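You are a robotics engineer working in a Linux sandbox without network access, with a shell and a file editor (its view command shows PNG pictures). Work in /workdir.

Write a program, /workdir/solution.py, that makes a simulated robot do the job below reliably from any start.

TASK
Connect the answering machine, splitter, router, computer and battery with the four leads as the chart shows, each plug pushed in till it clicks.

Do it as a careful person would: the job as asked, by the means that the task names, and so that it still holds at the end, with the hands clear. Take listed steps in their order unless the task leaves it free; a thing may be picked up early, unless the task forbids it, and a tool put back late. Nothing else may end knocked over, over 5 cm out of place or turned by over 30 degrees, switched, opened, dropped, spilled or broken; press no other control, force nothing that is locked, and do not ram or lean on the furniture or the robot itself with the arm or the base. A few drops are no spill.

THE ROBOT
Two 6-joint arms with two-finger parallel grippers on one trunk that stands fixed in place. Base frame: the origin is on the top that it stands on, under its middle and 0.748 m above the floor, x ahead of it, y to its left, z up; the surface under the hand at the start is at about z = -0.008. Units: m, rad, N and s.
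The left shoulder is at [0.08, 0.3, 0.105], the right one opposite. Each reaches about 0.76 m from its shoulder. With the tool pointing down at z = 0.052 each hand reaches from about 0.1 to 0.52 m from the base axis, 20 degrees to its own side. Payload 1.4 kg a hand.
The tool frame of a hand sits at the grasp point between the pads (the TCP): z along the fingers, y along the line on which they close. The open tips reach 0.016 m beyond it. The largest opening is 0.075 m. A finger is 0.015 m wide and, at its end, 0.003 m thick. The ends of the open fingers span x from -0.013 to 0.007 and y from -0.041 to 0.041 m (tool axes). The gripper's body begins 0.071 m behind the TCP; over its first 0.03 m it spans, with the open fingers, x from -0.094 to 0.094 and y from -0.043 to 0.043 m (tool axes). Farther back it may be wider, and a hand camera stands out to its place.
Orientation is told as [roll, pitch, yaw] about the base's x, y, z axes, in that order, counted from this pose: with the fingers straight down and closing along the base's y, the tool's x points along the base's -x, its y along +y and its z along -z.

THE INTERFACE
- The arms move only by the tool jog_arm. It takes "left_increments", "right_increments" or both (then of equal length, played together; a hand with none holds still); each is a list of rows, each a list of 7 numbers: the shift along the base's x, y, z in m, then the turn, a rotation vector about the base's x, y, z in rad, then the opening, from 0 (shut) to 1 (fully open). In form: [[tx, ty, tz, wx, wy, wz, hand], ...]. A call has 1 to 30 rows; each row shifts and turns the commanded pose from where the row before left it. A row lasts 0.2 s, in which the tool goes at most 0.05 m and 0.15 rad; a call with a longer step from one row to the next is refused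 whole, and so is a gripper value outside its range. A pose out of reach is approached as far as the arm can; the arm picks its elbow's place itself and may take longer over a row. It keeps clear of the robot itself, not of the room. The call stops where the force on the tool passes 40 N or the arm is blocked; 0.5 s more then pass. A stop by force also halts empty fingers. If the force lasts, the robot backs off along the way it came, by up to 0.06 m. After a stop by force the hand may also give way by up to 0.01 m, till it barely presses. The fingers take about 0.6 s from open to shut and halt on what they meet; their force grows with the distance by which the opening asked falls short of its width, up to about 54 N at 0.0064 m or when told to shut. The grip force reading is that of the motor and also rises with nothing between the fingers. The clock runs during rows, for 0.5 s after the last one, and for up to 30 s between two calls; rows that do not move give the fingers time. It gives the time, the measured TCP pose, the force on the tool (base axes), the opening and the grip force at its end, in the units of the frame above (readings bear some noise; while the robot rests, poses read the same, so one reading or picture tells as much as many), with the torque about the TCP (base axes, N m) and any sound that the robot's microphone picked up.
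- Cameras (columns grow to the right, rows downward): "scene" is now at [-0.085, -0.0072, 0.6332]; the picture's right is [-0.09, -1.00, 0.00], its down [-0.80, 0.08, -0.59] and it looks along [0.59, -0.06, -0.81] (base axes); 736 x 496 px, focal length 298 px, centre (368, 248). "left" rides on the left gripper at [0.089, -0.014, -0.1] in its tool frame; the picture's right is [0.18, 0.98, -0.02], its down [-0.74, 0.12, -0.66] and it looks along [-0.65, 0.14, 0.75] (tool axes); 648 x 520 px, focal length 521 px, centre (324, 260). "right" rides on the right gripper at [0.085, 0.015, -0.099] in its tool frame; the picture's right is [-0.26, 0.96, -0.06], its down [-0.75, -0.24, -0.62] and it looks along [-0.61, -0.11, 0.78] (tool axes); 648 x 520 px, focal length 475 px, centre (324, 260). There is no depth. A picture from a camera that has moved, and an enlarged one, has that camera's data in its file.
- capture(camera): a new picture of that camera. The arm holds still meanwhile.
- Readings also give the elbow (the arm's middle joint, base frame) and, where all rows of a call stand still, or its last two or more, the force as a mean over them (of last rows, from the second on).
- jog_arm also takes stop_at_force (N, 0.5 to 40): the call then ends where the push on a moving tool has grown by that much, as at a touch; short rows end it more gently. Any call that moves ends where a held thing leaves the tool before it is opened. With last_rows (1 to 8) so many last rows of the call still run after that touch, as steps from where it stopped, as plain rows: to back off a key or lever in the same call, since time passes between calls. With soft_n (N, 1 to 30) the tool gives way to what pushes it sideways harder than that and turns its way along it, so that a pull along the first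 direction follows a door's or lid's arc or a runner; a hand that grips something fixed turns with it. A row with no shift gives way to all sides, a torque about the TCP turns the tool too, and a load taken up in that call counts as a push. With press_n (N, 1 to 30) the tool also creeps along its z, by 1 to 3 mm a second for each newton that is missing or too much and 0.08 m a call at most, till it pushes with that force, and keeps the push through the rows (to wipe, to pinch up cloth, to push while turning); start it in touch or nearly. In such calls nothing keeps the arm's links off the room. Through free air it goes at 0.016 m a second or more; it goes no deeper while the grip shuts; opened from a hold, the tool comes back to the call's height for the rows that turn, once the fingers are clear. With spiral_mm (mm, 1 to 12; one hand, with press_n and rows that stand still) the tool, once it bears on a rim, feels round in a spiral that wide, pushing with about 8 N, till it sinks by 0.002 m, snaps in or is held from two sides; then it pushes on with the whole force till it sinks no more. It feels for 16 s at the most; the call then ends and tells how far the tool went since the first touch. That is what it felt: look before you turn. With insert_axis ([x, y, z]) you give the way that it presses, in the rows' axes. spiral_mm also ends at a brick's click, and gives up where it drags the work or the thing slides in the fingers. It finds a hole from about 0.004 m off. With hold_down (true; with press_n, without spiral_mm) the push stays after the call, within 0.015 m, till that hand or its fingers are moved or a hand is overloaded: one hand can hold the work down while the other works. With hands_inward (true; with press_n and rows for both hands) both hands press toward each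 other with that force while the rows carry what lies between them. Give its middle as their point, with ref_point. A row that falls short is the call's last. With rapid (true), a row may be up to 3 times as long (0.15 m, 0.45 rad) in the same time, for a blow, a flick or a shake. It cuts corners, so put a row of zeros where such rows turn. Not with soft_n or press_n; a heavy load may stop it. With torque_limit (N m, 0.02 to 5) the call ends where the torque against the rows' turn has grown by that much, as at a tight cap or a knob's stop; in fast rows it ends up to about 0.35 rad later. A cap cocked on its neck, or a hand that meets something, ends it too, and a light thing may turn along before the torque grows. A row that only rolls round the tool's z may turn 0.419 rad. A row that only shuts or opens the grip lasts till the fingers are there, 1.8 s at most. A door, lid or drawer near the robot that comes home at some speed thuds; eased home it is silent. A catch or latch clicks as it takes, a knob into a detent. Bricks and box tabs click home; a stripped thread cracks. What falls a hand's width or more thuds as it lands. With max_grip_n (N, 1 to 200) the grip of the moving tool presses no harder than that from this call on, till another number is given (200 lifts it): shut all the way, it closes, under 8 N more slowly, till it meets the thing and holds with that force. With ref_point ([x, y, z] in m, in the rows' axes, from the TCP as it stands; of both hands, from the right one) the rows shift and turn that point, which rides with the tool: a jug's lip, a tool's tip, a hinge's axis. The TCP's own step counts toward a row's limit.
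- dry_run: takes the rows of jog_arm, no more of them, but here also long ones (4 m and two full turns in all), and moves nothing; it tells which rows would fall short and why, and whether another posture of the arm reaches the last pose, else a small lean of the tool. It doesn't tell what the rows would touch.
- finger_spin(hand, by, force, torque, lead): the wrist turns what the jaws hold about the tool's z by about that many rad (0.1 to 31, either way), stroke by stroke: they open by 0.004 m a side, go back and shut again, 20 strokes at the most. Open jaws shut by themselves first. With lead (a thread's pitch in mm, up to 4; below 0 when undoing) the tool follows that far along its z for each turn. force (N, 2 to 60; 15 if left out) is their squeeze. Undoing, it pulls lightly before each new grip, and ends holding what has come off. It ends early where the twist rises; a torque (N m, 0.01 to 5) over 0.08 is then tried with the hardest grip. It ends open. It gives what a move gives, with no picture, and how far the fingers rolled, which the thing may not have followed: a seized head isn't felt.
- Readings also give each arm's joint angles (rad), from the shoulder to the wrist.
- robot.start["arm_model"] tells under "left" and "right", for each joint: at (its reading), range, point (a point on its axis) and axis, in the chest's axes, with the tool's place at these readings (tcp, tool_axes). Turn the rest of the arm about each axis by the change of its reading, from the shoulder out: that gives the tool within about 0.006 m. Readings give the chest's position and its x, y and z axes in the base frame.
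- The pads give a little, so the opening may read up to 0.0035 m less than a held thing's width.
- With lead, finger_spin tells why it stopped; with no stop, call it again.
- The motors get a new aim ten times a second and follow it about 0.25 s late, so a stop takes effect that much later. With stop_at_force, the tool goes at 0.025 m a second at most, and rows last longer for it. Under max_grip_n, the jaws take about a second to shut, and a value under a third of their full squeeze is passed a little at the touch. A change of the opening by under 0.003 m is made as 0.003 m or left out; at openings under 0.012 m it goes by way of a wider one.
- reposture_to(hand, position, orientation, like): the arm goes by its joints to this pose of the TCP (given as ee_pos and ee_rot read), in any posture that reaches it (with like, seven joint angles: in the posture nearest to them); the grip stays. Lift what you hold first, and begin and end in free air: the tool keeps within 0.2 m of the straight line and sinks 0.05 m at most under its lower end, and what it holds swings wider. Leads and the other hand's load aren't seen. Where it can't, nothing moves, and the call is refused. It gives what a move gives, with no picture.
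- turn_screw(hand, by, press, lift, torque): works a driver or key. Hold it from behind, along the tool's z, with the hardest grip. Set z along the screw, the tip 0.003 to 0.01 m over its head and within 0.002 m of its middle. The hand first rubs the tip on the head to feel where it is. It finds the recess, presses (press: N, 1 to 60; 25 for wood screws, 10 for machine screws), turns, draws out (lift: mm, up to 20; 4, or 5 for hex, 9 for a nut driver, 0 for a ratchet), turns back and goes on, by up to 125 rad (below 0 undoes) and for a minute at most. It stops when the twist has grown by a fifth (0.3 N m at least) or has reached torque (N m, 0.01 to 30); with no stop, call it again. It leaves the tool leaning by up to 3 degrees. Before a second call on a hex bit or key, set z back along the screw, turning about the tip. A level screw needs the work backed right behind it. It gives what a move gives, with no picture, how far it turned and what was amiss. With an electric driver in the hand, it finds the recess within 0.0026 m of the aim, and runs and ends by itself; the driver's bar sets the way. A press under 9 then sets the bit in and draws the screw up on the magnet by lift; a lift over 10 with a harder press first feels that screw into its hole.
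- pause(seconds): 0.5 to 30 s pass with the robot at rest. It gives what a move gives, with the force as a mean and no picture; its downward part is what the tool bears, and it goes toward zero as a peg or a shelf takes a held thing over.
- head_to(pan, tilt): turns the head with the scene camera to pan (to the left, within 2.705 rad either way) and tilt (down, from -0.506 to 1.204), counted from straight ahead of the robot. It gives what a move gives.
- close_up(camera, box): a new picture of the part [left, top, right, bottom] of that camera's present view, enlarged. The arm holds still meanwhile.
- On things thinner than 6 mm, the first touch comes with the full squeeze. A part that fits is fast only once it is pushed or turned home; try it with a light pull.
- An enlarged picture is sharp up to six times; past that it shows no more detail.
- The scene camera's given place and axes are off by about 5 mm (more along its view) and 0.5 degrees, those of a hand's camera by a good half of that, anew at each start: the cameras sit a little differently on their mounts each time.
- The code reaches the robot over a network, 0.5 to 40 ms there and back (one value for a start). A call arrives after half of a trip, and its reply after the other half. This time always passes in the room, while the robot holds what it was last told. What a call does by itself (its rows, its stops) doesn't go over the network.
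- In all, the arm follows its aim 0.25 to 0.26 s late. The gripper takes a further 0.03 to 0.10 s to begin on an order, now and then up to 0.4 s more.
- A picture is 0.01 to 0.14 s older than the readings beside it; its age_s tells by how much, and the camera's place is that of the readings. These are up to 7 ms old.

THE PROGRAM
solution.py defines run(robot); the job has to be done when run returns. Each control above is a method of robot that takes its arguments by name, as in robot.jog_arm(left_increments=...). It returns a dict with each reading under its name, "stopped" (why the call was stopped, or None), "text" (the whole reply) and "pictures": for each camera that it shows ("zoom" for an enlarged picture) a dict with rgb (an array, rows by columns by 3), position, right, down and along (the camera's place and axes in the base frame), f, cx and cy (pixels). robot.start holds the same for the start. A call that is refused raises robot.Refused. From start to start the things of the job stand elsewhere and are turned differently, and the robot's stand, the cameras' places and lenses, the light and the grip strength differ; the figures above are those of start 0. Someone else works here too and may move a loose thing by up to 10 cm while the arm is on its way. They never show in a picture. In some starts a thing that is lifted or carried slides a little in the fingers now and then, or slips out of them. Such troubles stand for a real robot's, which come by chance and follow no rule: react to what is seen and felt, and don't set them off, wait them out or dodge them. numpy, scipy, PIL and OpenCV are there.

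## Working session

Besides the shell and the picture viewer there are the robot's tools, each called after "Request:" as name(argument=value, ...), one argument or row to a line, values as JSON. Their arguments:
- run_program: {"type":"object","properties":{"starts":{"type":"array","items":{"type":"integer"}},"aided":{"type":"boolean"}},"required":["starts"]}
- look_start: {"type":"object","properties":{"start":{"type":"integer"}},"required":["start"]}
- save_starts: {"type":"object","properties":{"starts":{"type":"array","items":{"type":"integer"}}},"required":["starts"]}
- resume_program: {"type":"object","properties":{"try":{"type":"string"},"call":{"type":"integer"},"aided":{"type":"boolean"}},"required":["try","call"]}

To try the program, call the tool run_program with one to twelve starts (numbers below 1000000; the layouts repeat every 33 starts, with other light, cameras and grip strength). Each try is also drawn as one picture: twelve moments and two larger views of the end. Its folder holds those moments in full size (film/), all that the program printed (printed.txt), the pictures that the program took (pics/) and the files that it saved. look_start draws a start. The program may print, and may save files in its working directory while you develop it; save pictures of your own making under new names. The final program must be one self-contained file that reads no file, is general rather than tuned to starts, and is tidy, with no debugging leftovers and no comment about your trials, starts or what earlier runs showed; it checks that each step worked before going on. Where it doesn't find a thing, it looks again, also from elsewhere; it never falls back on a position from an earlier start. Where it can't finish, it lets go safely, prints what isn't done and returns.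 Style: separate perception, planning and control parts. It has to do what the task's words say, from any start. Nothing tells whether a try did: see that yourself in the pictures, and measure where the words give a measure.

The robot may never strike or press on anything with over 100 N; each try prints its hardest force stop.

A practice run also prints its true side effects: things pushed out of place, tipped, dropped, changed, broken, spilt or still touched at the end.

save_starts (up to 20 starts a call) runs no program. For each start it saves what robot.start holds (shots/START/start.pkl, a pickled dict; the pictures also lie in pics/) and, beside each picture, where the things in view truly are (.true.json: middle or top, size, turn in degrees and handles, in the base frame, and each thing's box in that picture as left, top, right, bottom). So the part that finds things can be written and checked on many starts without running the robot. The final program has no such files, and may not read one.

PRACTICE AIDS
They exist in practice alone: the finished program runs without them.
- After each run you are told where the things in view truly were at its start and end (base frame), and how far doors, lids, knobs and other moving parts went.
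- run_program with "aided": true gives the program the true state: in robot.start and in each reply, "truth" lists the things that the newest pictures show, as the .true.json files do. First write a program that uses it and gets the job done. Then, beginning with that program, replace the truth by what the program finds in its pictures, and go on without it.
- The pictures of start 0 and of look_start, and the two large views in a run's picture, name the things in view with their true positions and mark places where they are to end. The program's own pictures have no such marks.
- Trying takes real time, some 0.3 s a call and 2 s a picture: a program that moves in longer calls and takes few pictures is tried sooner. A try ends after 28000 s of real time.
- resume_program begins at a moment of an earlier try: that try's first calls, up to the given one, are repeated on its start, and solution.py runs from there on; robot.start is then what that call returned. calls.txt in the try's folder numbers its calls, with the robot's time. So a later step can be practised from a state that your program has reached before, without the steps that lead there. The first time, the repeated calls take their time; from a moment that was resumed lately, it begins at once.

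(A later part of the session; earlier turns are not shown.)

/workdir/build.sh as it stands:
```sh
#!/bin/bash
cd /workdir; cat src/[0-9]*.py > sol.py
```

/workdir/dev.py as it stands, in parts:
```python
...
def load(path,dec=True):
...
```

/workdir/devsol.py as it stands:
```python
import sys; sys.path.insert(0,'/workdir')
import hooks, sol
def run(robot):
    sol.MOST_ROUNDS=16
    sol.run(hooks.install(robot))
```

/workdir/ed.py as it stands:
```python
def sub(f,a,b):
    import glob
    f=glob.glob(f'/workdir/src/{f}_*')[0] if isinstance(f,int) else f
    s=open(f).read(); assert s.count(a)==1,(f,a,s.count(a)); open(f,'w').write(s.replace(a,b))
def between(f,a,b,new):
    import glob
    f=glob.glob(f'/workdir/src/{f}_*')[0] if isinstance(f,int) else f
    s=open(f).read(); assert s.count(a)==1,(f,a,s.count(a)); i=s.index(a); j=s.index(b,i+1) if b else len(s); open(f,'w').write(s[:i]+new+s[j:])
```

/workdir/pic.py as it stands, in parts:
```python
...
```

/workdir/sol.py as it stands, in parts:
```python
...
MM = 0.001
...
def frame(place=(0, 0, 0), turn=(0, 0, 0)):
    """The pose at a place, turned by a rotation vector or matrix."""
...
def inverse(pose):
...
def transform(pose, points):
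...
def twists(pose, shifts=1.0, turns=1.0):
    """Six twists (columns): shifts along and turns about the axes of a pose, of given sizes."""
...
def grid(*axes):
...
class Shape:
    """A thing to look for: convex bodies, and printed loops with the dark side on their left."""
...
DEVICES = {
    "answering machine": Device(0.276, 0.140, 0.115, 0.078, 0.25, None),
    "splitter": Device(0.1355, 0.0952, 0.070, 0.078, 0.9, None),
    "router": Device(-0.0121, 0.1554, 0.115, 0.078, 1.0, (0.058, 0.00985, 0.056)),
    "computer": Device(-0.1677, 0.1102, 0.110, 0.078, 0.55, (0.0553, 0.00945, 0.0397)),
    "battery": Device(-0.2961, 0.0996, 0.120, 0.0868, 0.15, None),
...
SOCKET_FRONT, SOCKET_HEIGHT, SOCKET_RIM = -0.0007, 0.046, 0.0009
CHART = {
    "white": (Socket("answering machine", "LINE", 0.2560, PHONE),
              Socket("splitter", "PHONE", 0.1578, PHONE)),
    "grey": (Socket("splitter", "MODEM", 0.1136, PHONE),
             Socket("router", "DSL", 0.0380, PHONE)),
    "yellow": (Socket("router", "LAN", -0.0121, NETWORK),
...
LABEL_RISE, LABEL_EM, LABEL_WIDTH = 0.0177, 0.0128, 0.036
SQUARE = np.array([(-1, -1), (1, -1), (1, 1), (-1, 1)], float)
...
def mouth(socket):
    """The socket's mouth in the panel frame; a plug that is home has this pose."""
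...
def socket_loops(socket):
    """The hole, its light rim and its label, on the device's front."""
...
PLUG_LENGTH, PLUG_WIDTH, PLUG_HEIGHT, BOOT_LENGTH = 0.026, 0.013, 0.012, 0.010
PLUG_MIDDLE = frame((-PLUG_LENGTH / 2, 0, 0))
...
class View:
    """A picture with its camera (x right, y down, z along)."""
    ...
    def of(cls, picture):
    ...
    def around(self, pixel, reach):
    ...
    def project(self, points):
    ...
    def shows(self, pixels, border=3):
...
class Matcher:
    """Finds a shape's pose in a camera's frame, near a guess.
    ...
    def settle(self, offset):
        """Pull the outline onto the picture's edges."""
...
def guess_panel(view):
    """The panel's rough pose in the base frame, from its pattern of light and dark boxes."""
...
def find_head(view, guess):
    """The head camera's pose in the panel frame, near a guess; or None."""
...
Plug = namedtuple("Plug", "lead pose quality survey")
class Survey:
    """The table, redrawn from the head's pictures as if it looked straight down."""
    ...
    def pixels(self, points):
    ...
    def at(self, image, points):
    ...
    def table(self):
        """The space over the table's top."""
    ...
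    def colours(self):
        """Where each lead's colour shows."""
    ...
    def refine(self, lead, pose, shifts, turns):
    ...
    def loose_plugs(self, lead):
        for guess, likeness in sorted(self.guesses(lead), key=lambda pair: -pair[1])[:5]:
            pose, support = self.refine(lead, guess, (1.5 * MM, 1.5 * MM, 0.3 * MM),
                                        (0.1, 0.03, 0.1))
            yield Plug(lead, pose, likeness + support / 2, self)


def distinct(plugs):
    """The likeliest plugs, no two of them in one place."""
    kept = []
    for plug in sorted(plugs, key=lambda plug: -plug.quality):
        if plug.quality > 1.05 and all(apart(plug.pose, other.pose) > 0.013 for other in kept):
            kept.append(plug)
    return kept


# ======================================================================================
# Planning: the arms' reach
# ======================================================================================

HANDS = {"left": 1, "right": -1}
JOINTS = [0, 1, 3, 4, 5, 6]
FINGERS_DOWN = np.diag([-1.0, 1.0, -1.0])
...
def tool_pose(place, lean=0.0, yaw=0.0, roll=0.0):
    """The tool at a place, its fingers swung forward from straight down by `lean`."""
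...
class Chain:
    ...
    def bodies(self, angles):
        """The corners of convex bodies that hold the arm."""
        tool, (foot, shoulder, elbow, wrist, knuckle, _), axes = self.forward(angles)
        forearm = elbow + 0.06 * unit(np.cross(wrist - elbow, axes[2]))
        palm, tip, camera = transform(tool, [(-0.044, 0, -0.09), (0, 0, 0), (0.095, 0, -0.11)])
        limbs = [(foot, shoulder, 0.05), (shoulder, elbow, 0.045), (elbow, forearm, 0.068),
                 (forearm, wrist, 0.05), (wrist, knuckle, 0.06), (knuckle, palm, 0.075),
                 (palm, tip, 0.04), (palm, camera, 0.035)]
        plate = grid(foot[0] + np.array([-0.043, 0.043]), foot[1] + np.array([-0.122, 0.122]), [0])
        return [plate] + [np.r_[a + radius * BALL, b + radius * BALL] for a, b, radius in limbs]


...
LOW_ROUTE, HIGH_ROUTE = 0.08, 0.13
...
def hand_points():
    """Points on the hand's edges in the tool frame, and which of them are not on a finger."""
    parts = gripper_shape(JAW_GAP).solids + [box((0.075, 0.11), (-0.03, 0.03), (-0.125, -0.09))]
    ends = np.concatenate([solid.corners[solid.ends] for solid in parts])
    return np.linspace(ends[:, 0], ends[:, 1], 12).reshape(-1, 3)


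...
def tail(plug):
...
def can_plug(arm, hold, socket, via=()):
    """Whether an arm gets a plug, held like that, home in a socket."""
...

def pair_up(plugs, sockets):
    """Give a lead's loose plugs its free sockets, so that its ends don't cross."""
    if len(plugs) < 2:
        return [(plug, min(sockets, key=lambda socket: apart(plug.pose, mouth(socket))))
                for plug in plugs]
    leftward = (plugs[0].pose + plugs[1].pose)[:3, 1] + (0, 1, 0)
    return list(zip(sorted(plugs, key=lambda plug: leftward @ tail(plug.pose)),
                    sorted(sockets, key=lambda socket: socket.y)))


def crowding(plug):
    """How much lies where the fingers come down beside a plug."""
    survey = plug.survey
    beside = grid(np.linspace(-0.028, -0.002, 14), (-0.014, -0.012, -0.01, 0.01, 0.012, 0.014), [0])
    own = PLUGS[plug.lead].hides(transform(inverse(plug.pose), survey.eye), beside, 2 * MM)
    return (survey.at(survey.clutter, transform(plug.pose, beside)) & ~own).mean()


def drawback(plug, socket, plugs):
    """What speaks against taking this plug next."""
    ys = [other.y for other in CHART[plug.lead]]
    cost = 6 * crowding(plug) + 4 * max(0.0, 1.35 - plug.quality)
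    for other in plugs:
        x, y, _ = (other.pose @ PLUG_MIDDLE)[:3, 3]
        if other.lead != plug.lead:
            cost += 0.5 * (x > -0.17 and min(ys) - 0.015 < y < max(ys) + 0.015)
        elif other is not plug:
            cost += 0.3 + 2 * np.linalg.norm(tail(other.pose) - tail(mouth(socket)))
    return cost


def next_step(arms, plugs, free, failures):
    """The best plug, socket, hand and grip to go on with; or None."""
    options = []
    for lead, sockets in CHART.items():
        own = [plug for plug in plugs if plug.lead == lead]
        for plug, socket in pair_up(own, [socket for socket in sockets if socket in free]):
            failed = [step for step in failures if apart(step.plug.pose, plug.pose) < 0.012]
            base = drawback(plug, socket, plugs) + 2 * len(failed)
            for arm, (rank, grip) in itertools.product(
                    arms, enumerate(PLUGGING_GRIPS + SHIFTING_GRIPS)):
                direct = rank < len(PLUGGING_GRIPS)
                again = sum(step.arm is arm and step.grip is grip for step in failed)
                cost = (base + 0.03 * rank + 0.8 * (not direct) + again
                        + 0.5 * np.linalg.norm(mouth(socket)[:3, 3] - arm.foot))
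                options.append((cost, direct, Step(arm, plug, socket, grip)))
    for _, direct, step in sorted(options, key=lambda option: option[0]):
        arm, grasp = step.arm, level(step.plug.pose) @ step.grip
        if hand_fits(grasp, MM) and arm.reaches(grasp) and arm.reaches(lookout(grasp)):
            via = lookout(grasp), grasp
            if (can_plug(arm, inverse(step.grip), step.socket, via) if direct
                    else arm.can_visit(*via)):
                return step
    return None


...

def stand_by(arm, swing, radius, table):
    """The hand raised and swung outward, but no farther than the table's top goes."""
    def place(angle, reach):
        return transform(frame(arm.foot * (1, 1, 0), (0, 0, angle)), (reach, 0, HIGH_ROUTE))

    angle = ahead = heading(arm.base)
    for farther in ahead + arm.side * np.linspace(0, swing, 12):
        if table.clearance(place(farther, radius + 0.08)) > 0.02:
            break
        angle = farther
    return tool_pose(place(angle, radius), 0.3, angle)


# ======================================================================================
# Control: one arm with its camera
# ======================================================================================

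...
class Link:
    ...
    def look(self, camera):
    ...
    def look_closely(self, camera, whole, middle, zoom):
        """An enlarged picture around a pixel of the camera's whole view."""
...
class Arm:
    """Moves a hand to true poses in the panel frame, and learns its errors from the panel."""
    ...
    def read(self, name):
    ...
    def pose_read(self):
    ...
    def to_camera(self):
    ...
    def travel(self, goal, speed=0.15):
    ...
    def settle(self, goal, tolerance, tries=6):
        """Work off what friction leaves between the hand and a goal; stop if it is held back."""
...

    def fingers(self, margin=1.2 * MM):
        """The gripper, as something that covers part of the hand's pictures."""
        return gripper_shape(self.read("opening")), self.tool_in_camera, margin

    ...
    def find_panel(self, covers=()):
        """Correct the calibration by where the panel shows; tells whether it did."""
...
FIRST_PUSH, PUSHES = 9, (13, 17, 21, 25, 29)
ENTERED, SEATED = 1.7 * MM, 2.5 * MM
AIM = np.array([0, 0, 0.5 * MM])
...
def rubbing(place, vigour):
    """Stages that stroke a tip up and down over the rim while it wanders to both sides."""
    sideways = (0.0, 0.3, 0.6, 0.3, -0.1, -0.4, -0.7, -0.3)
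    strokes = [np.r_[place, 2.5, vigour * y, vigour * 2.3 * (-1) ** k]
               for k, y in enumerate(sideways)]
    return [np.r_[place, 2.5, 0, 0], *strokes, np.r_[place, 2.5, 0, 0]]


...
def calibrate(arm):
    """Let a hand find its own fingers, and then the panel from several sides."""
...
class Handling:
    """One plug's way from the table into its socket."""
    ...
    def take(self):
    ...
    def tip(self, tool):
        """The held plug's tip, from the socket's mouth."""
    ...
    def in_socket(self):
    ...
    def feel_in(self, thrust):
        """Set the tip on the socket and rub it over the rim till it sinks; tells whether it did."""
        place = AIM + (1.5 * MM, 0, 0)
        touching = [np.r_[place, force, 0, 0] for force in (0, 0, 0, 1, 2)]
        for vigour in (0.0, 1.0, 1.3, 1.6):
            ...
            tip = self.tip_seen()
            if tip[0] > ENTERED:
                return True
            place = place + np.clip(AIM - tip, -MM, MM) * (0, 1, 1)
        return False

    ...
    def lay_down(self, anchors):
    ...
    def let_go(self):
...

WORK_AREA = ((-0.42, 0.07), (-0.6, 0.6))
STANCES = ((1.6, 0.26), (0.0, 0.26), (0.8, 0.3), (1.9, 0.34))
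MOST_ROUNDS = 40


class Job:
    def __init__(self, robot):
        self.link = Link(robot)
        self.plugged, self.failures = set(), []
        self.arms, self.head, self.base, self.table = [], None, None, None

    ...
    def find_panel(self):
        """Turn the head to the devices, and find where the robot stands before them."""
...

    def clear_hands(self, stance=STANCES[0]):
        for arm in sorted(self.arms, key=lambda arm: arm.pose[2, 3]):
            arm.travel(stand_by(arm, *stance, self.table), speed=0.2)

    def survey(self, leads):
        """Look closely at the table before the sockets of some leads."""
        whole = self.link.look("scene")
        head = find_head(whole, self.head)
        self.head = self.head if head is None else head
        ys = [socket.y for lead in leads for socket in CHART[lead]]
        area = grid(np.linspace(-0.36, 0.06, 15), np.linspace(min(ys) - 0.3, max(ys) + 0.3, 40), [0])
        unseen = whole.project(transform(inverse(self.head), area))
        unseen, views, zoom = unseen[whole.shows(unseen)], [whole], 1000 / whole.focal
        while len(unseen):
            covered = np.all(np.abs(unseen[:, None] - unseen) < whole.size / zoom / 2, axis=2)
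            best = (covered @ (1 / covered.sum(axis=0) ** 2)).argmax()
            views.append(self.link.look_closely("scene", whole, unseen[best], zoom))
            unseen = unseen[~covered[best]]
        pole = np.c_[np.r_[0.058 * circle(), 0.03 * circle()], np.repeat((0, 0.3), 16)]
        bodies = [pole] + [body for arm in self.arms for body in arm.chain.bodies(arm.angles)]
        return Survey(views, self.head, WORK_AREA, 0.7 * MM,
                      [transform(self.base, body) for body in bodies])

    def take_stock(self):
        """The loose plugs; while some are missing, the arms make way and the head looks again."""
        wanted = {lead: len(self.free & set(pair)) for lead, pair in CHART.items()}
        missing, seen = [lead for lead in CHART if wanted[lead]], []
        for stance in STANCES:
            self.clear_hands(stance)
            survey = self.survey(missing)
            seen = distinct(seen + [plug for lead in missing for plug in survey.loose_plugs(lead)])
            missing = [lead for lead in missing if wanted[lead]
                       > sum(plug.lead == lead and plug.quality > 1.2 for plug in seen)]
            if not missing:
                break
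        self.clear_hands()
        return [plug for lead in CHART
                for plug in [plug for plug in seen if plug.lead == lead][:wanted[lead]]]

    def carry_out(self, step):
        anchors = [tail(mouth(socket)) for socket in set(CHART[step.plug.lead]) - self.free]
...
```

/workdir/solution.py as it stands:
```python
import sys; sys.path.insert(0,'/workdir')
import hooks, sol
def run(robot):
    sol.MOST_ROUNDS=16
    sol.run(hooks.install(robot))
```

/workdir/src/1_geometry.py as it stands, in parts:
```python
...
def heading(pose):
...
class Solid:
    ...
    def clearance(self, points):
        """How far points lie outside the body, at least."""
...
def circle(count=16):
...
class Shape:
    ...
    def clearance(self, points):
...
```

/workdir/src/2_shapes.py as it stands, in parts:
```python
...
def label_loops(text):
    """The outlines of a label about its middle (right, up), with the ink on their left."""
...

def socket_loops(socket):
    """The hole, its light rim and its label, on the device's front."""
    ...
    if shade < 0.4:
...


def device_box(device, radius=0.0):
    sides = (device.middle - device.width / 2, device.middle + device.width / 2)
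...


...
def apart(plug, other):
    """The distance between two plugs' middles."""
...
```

View /workdir/tmp/t.png

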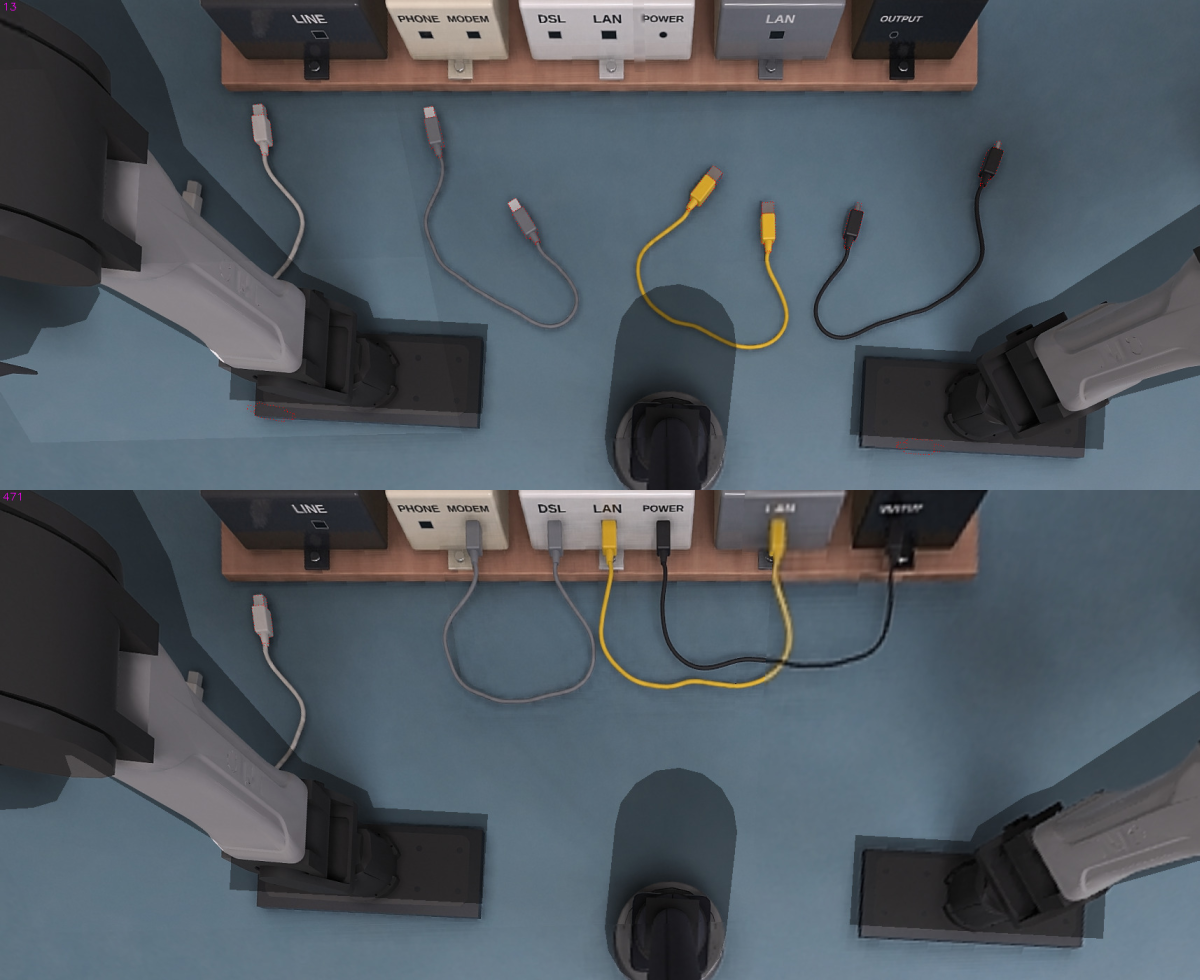

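```bash
cd /workdir && cat >> dev.py <<'E'
def surveys(run):
    import sol,re
    R=load(run,dec=False)
    def V(n):
        p=dict(list(R[n][2]['pictures'].values())[0]); p['rgb']=cv2.imdecode(p['rgb'],1); return sol.View.of(p)
    clicks=[]; 
    for l in open(run+'/log.txt'):
        if l.startswith('STEP') and 'None' not in l: cur=re.findall(r"'(\w+)'",l)[1:3]
        if 'snap' in l: clicks.append((int(l.split()[0][1:]),float(re.findall(r'\[([^]]*)\]',l)[1].split()[1])/1000))
    head=None
    for n,e in enumerate(R):
        if e[0]=='capture' and e[1]['camera']=='scene' and n+1<len(R) and R[n+1][0]=='close_up':
            m=n+1
            while m<len(R) and R[m][0]=='close_up': m+=1
            vs=[V(k) for k in range(n,m)]
            head=sol.find_head(vs[0],sol.inverse(sol.guess_panel(vs[0]))@vs[0].stated if head is None else head)
            yield m-1,vs,head,{min(sol.SOCKETS,key=lambda s:abs(s.y-y)) for k,y in clicks if k<n}
E
cat > tmp/sk.py <<'E'
import sys; sys.path.insert(0,'/workdir')
import dev,sol,numpy as np,collections
from sol import *
res=collections.defaultdict(list)
for run in ['runs/013_start0','runs/015_start3','runs/015_start4','runs/015_start5']:
    last=None
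    for n,vs,head,pl in dev.surveys(run):
        if pl==last: continue
        last=pl
        S=Survey(vs,head,((-0.15,0.1),(-0.5,0.5)),0.7*MM)
        for lead,pair in CHART.items():
            for s in pair:
                if not any(v.shows(v.project(transform(inverse(head),mouth(s)[:3,3])),10) for v in vs[1:]): continue
                pose,sup=S.refine(lead,mouth(s)@frame((-.002,0,0)),(3*MM,.3*MM,.2*MM),(0.01,0.02,0.02))
                top=grid(np.linspace(-0.024,-0.002,9),(-0.004,0,0.004),[PLUG_HEIGHT/2])
                cab=grid(np.linspace(-0.046,-0.03,9),[0],[0.002])
                hole=Shape([], socket_loops(s)[:1+(DEVICES[s.device].shade<.4)])
                m=Matcher(S.view.around(S.pixels(mouth(s)[:3,3]),60),hole,S.to_camera,twists(S.to_camera@mouth(s),.3*MM,.001),spacing=1.0)
                res[s.device[:3],s.label,s in pl].append((sup,(pose[0,3]-SOCKET_FRONT)*1000,S.at(S.colours[lead],transform(pose,top)).mean(),m.settle(np.zeros(6)).support))
np.set_printoptions(precision=2,suppress=True)
for k in sorted(res): a=np.array(res[k]); print(k,len(a),a.min(0),a.max(0))
E
python3 tmp/sk.py
```

```text
('ans', 'LINE', False) 19 [  0.22 -11.46   0.     0.73] [0.31 0.56 0.15 0.86]
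('ans', 'LINE', True) 10 [ 0.77 -1.29  1.    0.22] [ 0.88 -0.16  1.    0.25]
('bat', 'OUTPUT', False) 24 [ 0.13 -7.03  0.22  0.73] [ 0.31 -1.59  0.7   0.91]
('bat', 'OUTPUT', True) 6 [ 0.36 -2.12  0.    0.  ] [ 0.45 -0.78  0.37  0.26]
('com', 'LAN', False) 12 [ 0.26 -7.65  0.    0.84] [ 0.36 -0.46  0.    0.95]
('com', 'LAN', True) 18 [ 0.79 -1.28  0.96  0.  ] [ 0.85 -0.5   1.    0.09]
('rou', 'DSL', False) 13 [ 0.16 -7.85  0.    0.88] [ 0.21 -0.79  0.15  0.97]
('rou', 'DSL', True) 19 [ 0.46 -0.59  1.    0.37] [ 0.64 -0.01  1.    0.5 ]
('rou', 'LAN', False) 16 [ 0.3  -8.16  0.    0.91] [ 0.41 -0.11  0.    0.98]
('rou', 'LAN', True) 16 [ 0.74 -1.67  0.89  0.14] [0.84 0.34 1.   0.42]
('rou', 'POWER', False) 29 [ 0.06 -9.03  0.    0.93] [0.15 3.57 0.04 1.  ]
('rou', 'POWER', True) 3 [ 0.8  -0.84  1.    0.22] [ 0.81 -0.57  1.    0.26]
('spl', 'MODEM', False) 7 [ 0.19 -6.59  0.11  0.92] [ 0.28 -1.01  0.22  0.97]
('spl', 'MODEM', True) 25 [ 0.48 -0.71  1.    0.29] [0.72 0.05 1.   0.47]
('spl', 'PHONE', False) 24 [ 0.13 -7.75  0.7   0.88] [ 0.19 -0.74  0.89  0.97]
('spl', 'PHONE', True) 8 [ 0.84 -1.04  1.    0.  ] [ 0.87 -0.35  1.    0.02]
```

```bash
cd /workdir && python3 - <<'E'
from ed import *
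between(2,'def socket_loops(','def device_box(','''def on_front(socket, loops):
    return [transform(mouth(socket), loop @ [(0, -1, 0), (0, 0, 1)]) for loop in loops]


def hole_loops(socket):
    """The hole and, on a dark device, its light rim."""
    form = circle() if socket.kind.round else SQUARE
    half = np.array(socket.kind.hole) / 2
    loops = [form * half]
    if DEVICES[socket.device].shade < 0.4:
        loops.append(form[::-1] * (half + SOCKET_RIM))
    return on_front(socket, loops)


def socket_loops(socket):
    """The hole and its label."""
    way = 1 if DEVICES[socket.device].shade > 0.7 else -1
    label = [loop[::way] + (0, LABEL_RISE) for loop in label_loops(socket.label)]
    return hole_loops(socket) + on_front(socket, label)


''')
sub(4,'''            yield Plug(lead, pose, likeness + support / 2, self)
''','''            yield Plug(lead, pose, likeness + support / 2, self)

    def would_show(self, plug):
        """Whether the place of a plug is in sight."""
        outline = grid(np.linspace(-0.04, 0.015, 6), (-0.01, 0.01), [0])
        return self.at(self.in_sight, transform(plug, outline)).all()

    def plug_in(self, lead, socket):
        """The plug that sticks in a socket, or None if the hole shows."""
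        view, home = self.view.around(self.pixels(mouth(socket)[:3, 3]), 60), mouth(socket)
        hole = Matcher(view, Shape([], hole_loops(socket)), self.to_camera,
                       twists(self.to_camera @ home, 0.3 * MM, 0.001), spacing=1.0)
        if hole.settle(np.zeros(6)).support > 0.63:
            return None
        pose, support = self.refine(lead, home @ frame((-2 * MM, 0, 0)),
                                    (3 * MM, 0.3 * MM, 0.2 * MM), (0.01, 0.02, 0.02))
        return Plug(lead, pose if support > 0.5 else home, 1.5, self)
''')
sub(5,'''        plate = grid(foot[0] + np.array([-0.043, 0.043]), foot[1] + np.array([-0.122, 0.122]), [0])
        return [plate] + [np.r_''','''        return [np.r_''')
sub(7,'''    def fingers(self''','''    def bodies(self):
        """The corners of convex bodies that hold the arm and the plate that it stands on."""
        plate = (self.chain.points[0] + grid((-0.09, 0.048), (-0.117, 0.117), [0])) * (1, 1, 0)
        limbs = [transform(self.base, limb) for limb in self.chain.bodies(self.angles)]
        return limbs + [transform(self.base, plate) * (1, 1, 0) + (0, 0, 0.004)]

    def fingers(self''')
between(6,'def pair_up(','def crowding(','''def pair_up(plugs, sockets):
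    """Give a lead's loose plugs its free sockets, so that its ends don't cross."""
    nearest = [(plug, min(sockets, key=lambda socket: apart(plug.pose, mouth(socket))))
               for plug in plugs]
    half_in = [(plug, socket) for plug, socket in nearest if apart(plug.pose, mouth(socket)) < 0.02]
    if half_in or len(plugs) < 2:
        return half_in or nearest
    leftward = (plugs[0].pose + plugs[1].pose)[:3, 1] + (0, 1, 0)
    return list(zip(sorted(plugs, key=lambda plug: leftward @ tail(plug.pose)),
                    sorted(sockets, key=lambda socket: socket.y)))


''')
between(6,'def drawback(','def next_step(','''def drawback(plug, socket, plugs):
    """What speaks against taking this plug next: above all, that its lead would bury others."""
    ys = [other.y for other in CHART[plug.lead]]
    cost = 6 * crowding(plug) + 4 * max(0.0, 1.35 - plug.quality)
    for other in plugs:
        x, y, _ = (other.pose @ PLUG_MIDDLE)[:3, 3]
        if other.lead != plug.lead:
            cost += 0.5 * (x > -0.17 and min(ys) - 0.03 < y < max(ys) + 0.03)
            cost += 2 * np.exp(-((y - socket.y) / 0.045) ** 2) * np.clip((x + 0.13) / 0.06, 0, 1)
        elif other is not plug:
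            cost += 0.3 + 2 * np.linalg.norm(tail(other.pose) - tail(mouth(socket)))
    return cost


''')
between(6,'def stand_by(','','''def stand_by(arm, swing, radius, table):
    """The hand raised and swung outward, but not beyond the table's top or the devices."""
    def place(angle, reach):
        return transform(frame(arm.foot * (1, 1, 0), (0, 0, angle)), (reach, 0, HIGH_ROUTE))

    angle = ahead = heading(arm.base)
    for farther in ahead + arm.side * np.linspace(0, swing, 12):
        if swing > 0 and table.clearance(place(farther, radius + 0.08)) > 0.02:
            break
        angle = farther
    while place(angle, radius)[0] > 0.03:
        radius -= 0.01
    return tool_pose(place(angle, radius), 0.3, angle)


''')
sub(6,'''"""Points on the hand's edges in the tool frame, and which of them are not on a finger."""''','''"""Points on the edges of the gripper and its camera, in the tool frame."""''')
between(8,'WORK_AREA =','MOST_ROUNDS =','''WORK_AREA = ((-0.42, 0.07), (-0.6, 0.6))
# Where a hand waits while the head looks: its swing outward and its distance from its foot.
OUTWARD, INWARD, AHEAD, FAR_OUT = (1.6, 0.26), (-0.75, 0.40), (0.0, 0.26), (1.9, 0.34)
STANCES = ((OUTWARD, OUTWARD), (INWARD, OUTWARD), (OUTWARD, INWARD), (AHEAD, AHEAD),
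           (FAR_OUT, FAR_OUT))
''')
sub(8,"self.plugged, self.failures = set(), []","self.plugged, self.loose, self.steps = set(), [], []")
between(8,'    def clear_hands(','def run(','''    def clear_hands(self, stance=STANCES[0]):
        """Raise the hands and swing them aside, first the one that is most in the way."""
        for arm, spot in sorted(zip(self.arms, stance),
                                key=lambda pair: pair[0].side * pair[0].pose_read[1, 3]):
            arm.travel(stand_by(arm, *spot, self.table), speed=0.2)

    def survey(self, leads):
        """Look closely at all sockets, and at the table before those of some leads."""
        whole = self.link.look("scene")
        head = find_head(whole, self.head)
        self.head = self.head if head is None else head
        area = [(x, y, 0.0) for x, y in grid(np.linspace(-0.36, 0.06, 15), np.arange(-0.6, 0.6, 0.03))
                if any(abs(y - socket.y) < 0.3 for lead in leads for socket in CHART[lead])]
        area += [transform(mouth(socket), (0.03 * x - 0.02, 0.02 * y, 0))
                 for socket in SOCKETS for x, y in SQUARE]
        unseen = whole.project(transform(inverse(self.head), area))
        unseen, views, zoom = unseen[whole.shows(unseen)], [whole], 1000 / whole.focal
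        while len(unseen):
            covered = np.all(np.abs(unseen[:, None] - unseen) < whole.size / zoom / 2, axis=2)
            best = (covered @ (1 / covered.sum(axis=0) ** 2)).argmax()
            views.append(self.link.look_closely("scene", whole, unseen[best], zoom))
            unseen = unseen[~covered[best]]
        post = self.base[:3, 3] * (1, 1, 0) + np.c_[0.068 * circle(), [0.01] * 16]
        return Survey(views, self.head, WORK_AREA, 0.7 * MM,
                      [post] + [body for arm in self.arms for body in arm.bodies()])

    def check_sockets(self, survey):
        """Strike off plugs that have come loose; give those that stick in without being home."""
        for lead, socket in {(step.plug.lead, step.socket) for step in self.steps}:
            if survey.would_show(mouth(socket)):
                plug = survey.plug_in(lead, socket)
                if plug is None or apart(plug.pose, mouth(socket)) > 3.5 * MM:
                    self.plugged.discard(socket)
                if plug is not None and socket in self.free:
                    yield plug

    def take_stock(self):
        """Find the loose plugs; while some are missing, the arms make way for another look."""
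        def wanted(lead):
            return len(self.free & set(CHART[lead]))

        def missing():
            return [lead for lead in CHART if wanted(lead)
                    > sum(plug.lead == lead and plug.quality > 1.2 for plug in seen)]

        seen = []
        for stance in STANCES:
            self.clear_hands(stance)
            leads = missing()
            survey = self.survey(leads)
            if stance is STANCES[0]:
                seen += [plug for plug in self.loose if not survey.would_show(plug.pose)]
            seen += self.check_sockets(survey)
            seen = distinct(seen + [plug for lead in leads for plug in survey.loose_plugs(lead)])
            if not missing():
                break
        self.clear_hands()
        self.loose = [plug for lead in CHART
                      for plug in [plug for plug in seen if plug.lead == lead][:wanted(lead)]]

    def carry_out(self, step):
        arm, lead = step.arm, step.plug.lead
        self.steps.append(step)
        self.loose = [plug for plug in self.loose if plug.lead != lead]
        handling = Handling(step)
        try:
            if not arm.calibrated:
                calibrate(arm)
            handling.take()
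            if handling.in_socket() or can_plug(arm, handling.hold, step.socket):
                handling.plug_in()
                self.plugged.add(step.socket)
        finally:
            if (handling.hold is not None and arm.read("opening") > 0.002
                    and not handling.in_socket()):
                handling.lay_down([tail(mouth(end)) for end in self.plugged & set(CHART[lead])])
            elif arm.asked_opening == 0:
                handling.let_go()

    def work(self):
        self.find_panel()
        self.arms = [Arm(self.link, hand, self.base, self.plugged) for hand in HANDS]
        stuck = 0
        for _ in range(MOST_ROUNDS):
            try:
                self.take_stock()
                step = next_step(self.arms, self.loose, self.free, self.steps)
                stuck = 0 if step else stuck + 1
                if not self.free or stuck == 2:
                    break
                if step:
                    self.carry_out(step)
            except Setback as setback:
                print(f"Trying again, as {setback}.")
        self.clear_hands()


''')
sub(8,"ENTERED, SEATED = 1.7 * MM, 2.5 * MM","ENTERED, SEATED = 1.7 * MM, 4.5 * MM")
sub(8,'''            if tip[0] > ENTERED:
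''','''            caught = vigour and tip[0] > -0.5 * MM and np.linalg.norm((tip - AIM)[1:]) < MM
            if tip[0] > ENTERED or caught:
''')
E
sed -i 's/MOST_ROUNDS=16/MOST_ROUNDS=15/' devsol.py; ./build.sh; cp devsol.py solution.py; python3 -c "import sol"
```

```text
(no output)
```

Request:
run_program(
  starts=[9,12,13,21,22],
  aided=true,
)

```text
start 9: the program ran to its end; ended at 471 s after 488 calls; force stops 0; side effects: none; picture: runs/016_start9/film.png
truly, at the start (base frame, m): white phone lead middle [0.264, 0.589, -0.002]; white phone plug middle [0.36, 0.583, 0.002], turned -143.0 degrees; grey phone lead middle [0.213, 0.262, -0.002]; grey phone plug middle [0.255, 0.346, 0.002], turned -81.0 degrees; grey phone plug middle [0.35, 0.208, 0.002], turned -89.0 degrees; yellow network lead middle [0.217, 0.111, -0.002]; yellow network plug middle [0.293, 0.111, 0.002], turned -148.0 degrees; yellow network plug middle [0.294, 0.027, 0.002], turned -117.0 degrees; black power lead middle [0.124, -0.082, -0.002]; black power plug middle [0.202, -0.123, 0.002], turned -171.0 degrees; black power plug middle [0.113, -0.206, 0.002], turned -163.0 degrees; wiring chart middle [0.629, 0.116, 0.152], turned -92.0 degrees
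truly, at the end (base frame, m): white phone lead middle [0.303, 0.356, 0.022]; white phone plug middle [0.393, 0.403, 0.042], turned -92.0 degrees; white phone plug middle [0.391, 0.305, 0.042], turned -91.0 degrees; grey phone lead middle [0.3, 0.226, 0.019]; grey phone plug middle [0.39, 0.261, 0.041], turned -92.0 degrees; grey phone plug middle [0.388, 0.186, 0.042], turned -91.0 degrees; yellow network lead middle [0.298, 0.052, 0.021]; yellow network plug middle [0.387, 0.136, 0.042], turned -91.0 degrees; yellow network plug middle [0.383, -0.019, 0.042], turned -92.0 degrees; black power lead middle [0.299, -0.022, 0.026]; black power plug middle [0.384, 0.086, 0.042], turned -91.0 degrees; black power plug middle [0.378, -0.127, 0.041], turned -92.0 degrees

start 12: the program ran to its end; ended at 617 s after 574 calls; force stops 0; side effects: none; picture: runs/016_start12/film.png
truly, at the start (base frame, m): white phone lead middle [0.183, 0.504, 0.002]; white phone plug middle [0.281, 0.567, 0.006], turned -91.0 degrees; white phone plug middle [0.258, 0.389, 0.006], turned -126.0 degrees; grey phone lead middle [0.155, 0.089, 0.006]; grey phone plug middle [0.24, 0.17, 0.006], turned -109.0 degrees; grey phone plug middle [0.233, -0.025, 0.011], turned -99.0 degrees; yellow network lead middle [0.214, 0.016, 0.004]; yellow network plug middle [0.321, 0.033, 0.006], turned -113.0 degrees; yellow network plug middle [0.273, -0.077, 0.006], turned -115.0 degrees; black power lead middle [0.232, -0.258, 0.002]; black power plug middle [0.31, -0.234, 0.006], turned -110.0 degrees; black power plug middle [0.318, -0.299, 0.006], turned -104.0 degrees; wiring chart middle [0.648, 0.135, 0.168], turned -85.0 degrees
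truly, at the end (base frame, m): white phone lead middle [0.29, 0.304, 0.027]; white phone plug middle [0.376, 0.358, 0.045], turned -86.0 degrees; white phone plug middle [0.382, 0.26, 0.045], turned -86.0 degrees; grey phone lead middle [0.272, 0.161, 0.015]; grey phone plug middle [0.385, 0.216, 0.045], turned -87.0 degrees; grey phone plug middle [0.327, 0.136, 0.011], turned -46.0 degrees; yellow network lead middle [0.311, 0.009, 0.024]; yellow network plug middle [0.393, 0.091, 0.045], turned -86.0 degrees; yellow network plug middle [0.403, -0.063, 0.045], turned -87.0 degrees; black power lead middle [0.322, -0.073, 0.028]; black power plug middle [0.394, 0.041, 0.045], turned -87.0 degrees; black power plug middle [0.408, -0.171, 0.045], turned -87.0 degrees

start 13: the program ran to its end; ended at 419 s after 432 calls; force stops 0; side effects: none; picture: runs/016_start13/film.png
truly, at the start (base frame, m): white phone lead middle [0.16, 0.035, 0.003]; white phone plug middle [0.183, 0.142, 0.006], turned -45.0 degrees; white phone plug middle [0.267, 0.057, 0.006], turned -45.0 degrees; grey phone lead middle [0.201, -0.037, 0.004]; grey phone plug middle [0.302, 0.008, 0.006], turned -100.0 degrees; grey phone plug middle [0.282, -0.11, 0.006], turned -99.0 degrees; yellow network lead middle [0.206, -0.29, 0.003]; yellow network plug middle [0.353, -0.239, 0.006], turned -75.0 degrees; black power lead middle [0.202, -0.336, 0.002]; black power plug middle [0.317, -0.286, 0.006], turned -93.0 degrees; wiring chart middle [0.652, -0.186, 0.167], turned -84.0 degrees
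truly, at the end (base frame, m): white phone lead middle [0.28, 0.001, 0.023]; white phone plug middle [0.363, 0.062, 0.045], turned -84.0 degrees; white phone plug middle [0.372, -0.036, 0.046], turned -84.0 degrees; grey phone lead middle [0.292, -0.125, 0.025]; grey phone plug middle [0.377, -0.079, 0.046], turned -85.0 degrees; grey phone plug middle [0.383, -0.155, 0.045], turned -83.0 degrees; yellow network lead middle [0.309, -0.28, 0.027]; yellow network plug middle [0.39, -0.204, 0.045], turned -84.0 degrees; yellow network plug middle [0.405, -0.358, 0.046], turned -84.0 degrees; black power lead middle [0.326, -0.371, 0.02]; black power plug middle [0.393, -0.254, 0.045], turned -84.0 degrees; black power plug middle [0.414, -0.466, 0.046], turned -85.0 degrees

start 21: the program ran to its end; ended at 410 s after 427 calls; force stops 0; side effects: none; picture: runs/016_start21/film.png
truly, at the start (base frame, m): white phone lead middle [0.157, -0.012, -0.006]; white phone plug middle [0.178, 0.078, -0.003], turned -42.0 degrees; white phone plug middle [0.213, 0.049, -0.003], turned 10.0 degrees; grey phone lead middle [0.247, -0.211, -0.006]; grey phone plug middle [0.241, -0.139, -0.003], turned -47.0 degrees; grey phone plug middle [0.348, -0.134, -0.003], turned -27.0 degrees; yellow network lead middle [0.353, -0.331, -0.004]; yellow network plug middle [0.389, -0.227, -0.003], turned -44.0 degrees; yellow network plug middle [0.455, -0.31, -0.002], turned -39.0 degrees; black power lead middle [0.398, -0.445, -0.006]; black power plug middle [0.458, -0.351, -0.003], turned -58.0 degrees; black power plug middle [0.51, -0.511, -0.003], turned -108.0 degrees; wiring chart middle [0.596, 0.088, 0.149], turned -54.0 degrees
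truly, at the end (base frame, m): white phone lead middle [0.211, 0.02, 0.014]; white phone plug middle [0.255, 0.106, 0.037], turned -52.0 degrees; white phone plug middle [0.317, 0.03, 0.037], turned -52.0 degrees; grey phone lead middle [0.298, -0.089, 0.016]; grey phone plug middle [0.344, -0.005, 0.037], turned -52.0 degrees; grey phone plug middle [0.391, -0.064, 0.037], turned -51.0 degrees; yellow network lead middle [0.397, -0.213, 0.015]; yellow network plug middle [0.422, -0.103, 0.037], turned -51.0 degrees; yellow network plug middle [0.519, -0.224, 0.037], turned -52.0 degrees; black power lead middle [0.456, -0.276, 0.019]; black power plug middle [0.452, -0.143, 0.037], turned -51.0 degrees; black power plug middle [0.585, -0.31, 0.037], turned -52.0 degrees

start 22: the program ran to its end; ended at 482 s after 460 calls; force stops 0; side effects: none; picture: runs/016_start22/film.png
truly, at the start (base frame, m): white phone lead middle [0.014, 0.565, -0.003]; white phone plug middle [0.107, 0.62, 0.0], turned -113.0 degrees; white phone plug middle [0.098, 0.494, 0.0], turned -102.0 degrees; grey phone lead middle [0.221, 0.495, -0.003]; yellow network lead middle [0.225, 0.161, -0.003]; yellow network plug middle [0.234, 0.27, 0.0], turned -43.0 degrees; yellow network plug middle [0.344, 0.19, 0.0], turned -36.0 degrees; black power lead middle [0.216, 0.033, -0.003]; black power plug middle [0.322, 0.023, 0.0], turned -113.0 degrees; black power plug middle [0.266, -0.041, 0.0], turned -114.0 degrees; wiring chart middle [0.618, 0.353, 0.161], turned -81.0 degrees
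truly, at the end (base frame, m): white phone lead middle [0.259, 0.481, 0.02]; white phone plug middle [0.339, 0.553, 0.04], turned -85.0 degrees; white phone plug middle [0.349, 0.455, 0.04], turned -84.0 degrees; grey phone lead middle [0.27, 0.358, 0.016]; grey phone plug middle [0.353, 0.412, 0.04], turned -84.0 degrees; grey phone plug middle [0.361, 0.337, 0.04], turned -84.0 degrees; yellow network lead middle [0.284, 0.207, 0.017]; yellow network plug middle [0.365, 0.287, 0.04], turned -84.0 degrees; yellow network plug middle [0.382, 0.133, 0.04], turned -85.0 degrees; black power lead middle [0.3, 0.123, 0.023]; black power plug middle [0.37, 0.237, 0.04], turned -84.0 degrees; black power plug middle [0.39, 0.025, 0.04], turned -84.0 degrees
```

```bash
cd /workdir; python3 summ.py runs/016*
```

```text
== runs/016_start12
 S S P54
#22 r y LAN -133,-178,-28: L 4 @16 10 OK S 
#76 l y LAN -77,-72,-12: L 5 @15 10 OK S 
#148 r b OUTPUT -101,-402,-17: L 3 @14 7 OK S 
#191 r b POWER -102,-314,-25: L 3 @15 9 OK S 
#249 l g DSL -170,-125,-36: <grey plug is not where the head saw it.> S p20
#261 l g MODEM -150,72,-22: L 6 @14 11 OK S 
#300 l w LINE -83,470,-5: L 4 @14 10 OK S 
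#341 l w PHONE -127,259,-14: L 4 @12 9 OK S 
#383 l g DSL -171,-126,-68 g0.42,0.0: <grey plug is not where the head saw it.> S p36
#395 l g DSL -171,-126,-68 g0.6,0.0: <grey plug is not where the head saw it.> S p34
#407 l g DSL -171,-125,-68 g0.25,0.0: <grey plug is not where the head saw it.> S p37
#419 l g DSL -171,-126,-68 g-0.0,0.0: LAY -60,38,0 <grey plug does not show between the fingers.> S S S S S P55 p42
#481 l g DSL -61,44,23: <grey plug is not where the head saw it.> S S S P56 p30
#509 l g DSL -61,45,24 g0.42,0.0: <grey plug is not where the head saw it.> S S S S S P55 p34
#554 l g DSL -61,45,23 g0.6,0.0: LAY None <grey plug does not show between the fingers.> <Not done: the grey lead is not in DSL of the router.> p34
== runs/016_start13
 S 
#15 r g MODEM -68,206,-15: L 5 @15 11 OK S 
#80 r g DSL -101,90,-6: L 5 @12 10 OK Sddd 
#123 r w PHONE -87,226,56: L 5 @12 10 OK Sddd 
#179 l w LINE -180,362,72 g0.25,3.14: LAY -150,256,0 S 
#221 l w LINE -147,268,34: L 5 @13 10 OK S 
#260 r b OUTPUT -151,-224,-26: L 4 @14 10 OK S 
#299 r b POWER -78,-86,32: L 4 @10 9 OK S 
#342 r y LAN -79,-185,4: L 4 @16 10 OK S 
#392 r y LAN -41,-42,5: L 4 @20 10 OK S 
#432 None <All four leads are plugged in.> 
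== runs/016_start21
 SHORT#7 S S SHORT#21 S SHORT#29 S S SHORT#42 P56
#44 r w LINE -80,284,10: L 4 @11 8 OK SHORT#103 S SHORT#111 
#112 r w PHONE -77,248,66: L 5 @19 10 OK SHORT#158 S SHORT#166 
#167 r g DSL -80,16,24: L 5 @14 10 OK SHORT#201 S SHORT#209 
#210 r g MODEM -157,114,36: L 6 @10 10 OK SHORT#258 S SHORT#264 
#265 r y LAN -105,-86,8: L 5 @11 9 OK SHORT#298 S SHORT#304 
#305 r y LAN -97,-193,-33: L 6 @14 10 OK SHORT#339 S SHORT#345 
#346 r b POWER -126,-230,-6: L 4 @13 9 OK SHORT#381 S SHORT#387 
#388 r b OUTPUT -171,-301,-98: L 2 @16 10 OK SHORT#423 S SHORT#426 P0
#426 None SHORT#427 <All four leads are plugged in.> 
== runs/016_start22
 S S S S P50
#35 l y LAN -138,-9,41: L 6 @13 9 OK S 
#88 l y LAN -35,-98,31: L 5 @15 10 OK S 
#133 l g DSL -56,132,-10: L -1 6 @13 12 OK S S S S P51
#206 l b POWER -72,-278,-28: L 5 @14 9 OK S 
#246 l b OUTPUT -127,-302,-78: L 3 @16 6 OK S 
#303 l w LINE -226,340,-28: L 4 @17 10 OK S S P50
#352 l w PHONE -241,174,-90 g0.25,3.14: LAY -165,203,-20 S S P0
#382 l w PHONE -162,189,-42: L 4 @14 10 OK S 
#423 l g MODEM -34,208,7: L 6 @13 10 OK S 
#460 None <All four leads are plugged in.> 
== runs/016_start9
 S S S S S P52
#52 r y LAN -93,-128,-25: L 5 @22 10 OK S 
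#108 l y LAN -83,-48,-2: L 5 @17 10 OK S 
#161 l g DSL -40,60,1: L 6 @14 11 OK S 
#202 l g MODEM -134,203,34: L 6 @13 11 OK Sddd 
#254 l w LINE -43,427,-50: L 4 @16 10 OK S 
#305 l w PHONE -114,260,2: L 4 @15 10 OK Sddddddd 
#351 r b POWER -190,-290,-79 g0.25,3.14: LAY -150,-62,0 Sdd 
#381 l b POWER -147,-63,2: L 4 @13 9 OK Sddd 
#425 r b OUTPUT -239,-296,-105 g0.25,3.14: LAY -135,-261,-20 S 
#449 r b OUTPUT -123,-262,-51: L 2 @14 7 OK S 
#488 None <All four leads are plugged in.> 
```

```bash
cd /workdir && grep -E '^   #(7|21|29|103|111) ' runs/016_start21/log.txt | sed -E 's/ +/ /g' | cut -c1-420; grep -B2 -A2 'sup 0.00' runs/016_start2[12]/log.txt | sed -E 's/ +/ /g' | cut -c1-200; python3 pic.py 3 0.65 016_start12:d19@-150,-100,120 253 387 d416@-130,0,150 485 d506@-80,60,100 2>&1 | tail -1; ls runs/016_start12/dbg | grep top | tr '\n' ' '
```

```text
 #7 9.3 l d[-193.7 49.6 -1.7] [ 57. 498.8 131.7] [ 0.2 -13.9 -16. ] F [0.1 1. 0.3] op 75.0 {'left hand out of reach, approached as far as the arm can': "row 9 (row 9: the arm would meet the robot's body; short by 0.013 m and 0.087 rad)"}
 #21 21.1 l d[-239. 319.2 2.4] [ 36.3 499.3 131.8] [ 0.1 -17.3 -15. ] F [ 1.1 -1.3 -1.3] op 75.0 {'left hand out of reach, approached as far as the arm can': "row 18 (row 18: the arm would meet the robot's body; short by 0.005 m and 0.052 rad)"}
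 #29 29.8 l d[ 9.6 -28.3 -1.7] [ 36.3 499.2 131.7] [ 0.2 -17.3 -15. ] F [ 0.2 -0.8 -0.8] op 75.0 {'left hand out of reach, approached as far as the arm can': "row 2 (row 2: the arm would meet the robot's body; short by 0.004 m and 0.052 rad)"}
 #103 100.5 l d[-28.1 18.1 -1.7] [ 36.4 499.2 131.7] [ 0.2 -17.3 -15. ] F [-0.1 -0.5 0.9] op 75.0 {'left hand out of reach, approached as far as the arm can': "row 2 (row 2: the arm would meet the robot's body; short by 0.004 m and 0.035 rad)"}
 #111 103.6 l d[-28.1 18.1 -1.7] [ 36.4 499.2 131.7] [ 0.2 -17.3 -15. ] F [-0.6 -0.6 0.9] op 75.0 {'left hand out of reach, approached as far as the arm can': "row 2 (row 2: the arm would meet the robot's body; short by 0.004 m and 0.035 rad)"}
runs/016_start21/log.txt- #389 372.2 r d[170.7 3.8 -67.4] [-167.6 -276.9 64.9] [ 0.4 -17.4 -98.6] F [ 4.8 -1.7 1.4] op 21.1 
runs/016_start21/log.txt- #390 373.0 r d[0. 0. 0.] [-166.9 -275.7 64.4] [ 0.3 -17.3 -98.3] F [ 0.5 -0.7 0.1] op 21.1 
runs/016_start21/log.txt: fit#391 panel sup 0.00 n 0 off [0. 0. 0. 0. 0. 0.]
runs/016_start21/log.txt- fit#392 plug sup 0.80 n 190 off [ 0.4 -0.4 -0.3 -0.1 -0.3 0. ]
runs/016_start21/log.txt- #393 375.2 r d[ 0.1 -2.6 -31.9] [-170. -278.1 29.8] [ -0.2 -28. -97.9] F [ 1.5 -0.3 -0.7] op 21.1 
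--
runs/016_start22/log.txt- #353 370.5 l d[ 64.6 -95. -66.3] [-239.6 184.7 64.1] [ -0.3 -14.5 90.2] F [-1.4 0.6 1.3] op 21.1 
runs/016_start22/log.txt- #354 371.2 l d[0. 0. 0.] [-239.6 184.7 64.1] [ -0.3 -14.5 90.2] F [-0.5 0.5 0. ] op 21.1 
runs/016_start22/log.txt: fit#355 panel sup 0.00 n 0 off [0. 0. 0. 0. 0. 0.]
runs/016_start22/log.txt- fit#356 plug sup 0.83 n 265 off [ 0.1 0.5 1. -0.1 0. -0.1]
runs/016_start22/log.txt- #357 373.1 l d[ -0.1 -1.6 -27.7] [-240. 183.3 36.7] [ -0.1 -14.3 89.8] F [0.5 0.3 0. ] op 21.1 
IndexError: list index out of range
0013_top.jpg 0020_top.jpg 0075_top.jpg 0147_top.jpg 0190_top.jpg 0248_top.jpg 0260_top.jpg 0299_top.jpg 0340_top.jpg 0382_top.jpg 0394_top.jpg 0406_top.jpg 0418_top.jpg 0447_top.jpg 0454_top.jpg 0462_top.jpg 0470_top.jpg 0478_top.jpg 0492_top.jpg 0499_top.jpg 0507_top.jpg 0520_top.jpg 0527_top.jpg 0535_top.jpg 0543_top.jpg 0551_top.jpg 
```

```bash
cd /workdir && python3 pic.py 3 0.65 016_start12:d20@-150,-100,120 253 387 d418@-130,-50,150 485 d507@-80,60,80 2>&1 | tail -1; grep -E '"pos|middle|turn|tilt|size' -A0 shots/12/*scene*.true.json | head -0; python3 - <<'E'
import dev
R=dev.load('runs/016_start12',dec=False)
print([t for t in R[0][2]['truth']][:0] , str(R[252][2]['truth'])[:900])
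E
```

```text
[] [{'name': 'white phone lead', 'centre': [0.183, 0.504, 0.002], 'corners': [[0.171, 0.588, 0.002], [0.162, 0.427, 0.002], [0.24, 0.402, 0.006], [0.259, 0.567, 0.006]], 'top_z': 0.006}, {'name': 'white phone plug', 'centre': [0.258, 0.389, 0.006], 'size': [0.013, 0.012, 0.048], 'yaw': -126.0, 'tilt': 90, 'foot_top_z': [0.0, 0.012]}, {'name': 'grey phone lead', 'centre': [0.155, 0.089, 0.006], 'corners': [[0.145, 0.179, 0.002], [0.143, 0.007, 0.007], [0.214, -0.016, 0.017], [0.22, 0.177, 0.006]], 'top_z': 0.026}, {'name': 'grey phone plug', 'centre': [0.24, 0.17, 0.006], 'size': [0.013, 0.012, 0.048], 'yaw': -109.0, 'tilt': 90, 'foot_top_z': [0.0, 0.012]}, {'name': 'grey phone plug', 'centre': [0.232, -0.025, 0.011], 'size': [0.013, 0.012, 0.048], 'yaw': -99.0, 'tilt': 75, 'foot_top_z': [-0.004, 0.026]}, {'name': 'yellow network lead', 'centre': [0.311, 0.009, 0.024], 'corners': [[0.371, 0.grep: shots/12/*scene*.true.json: No such file or directory
```

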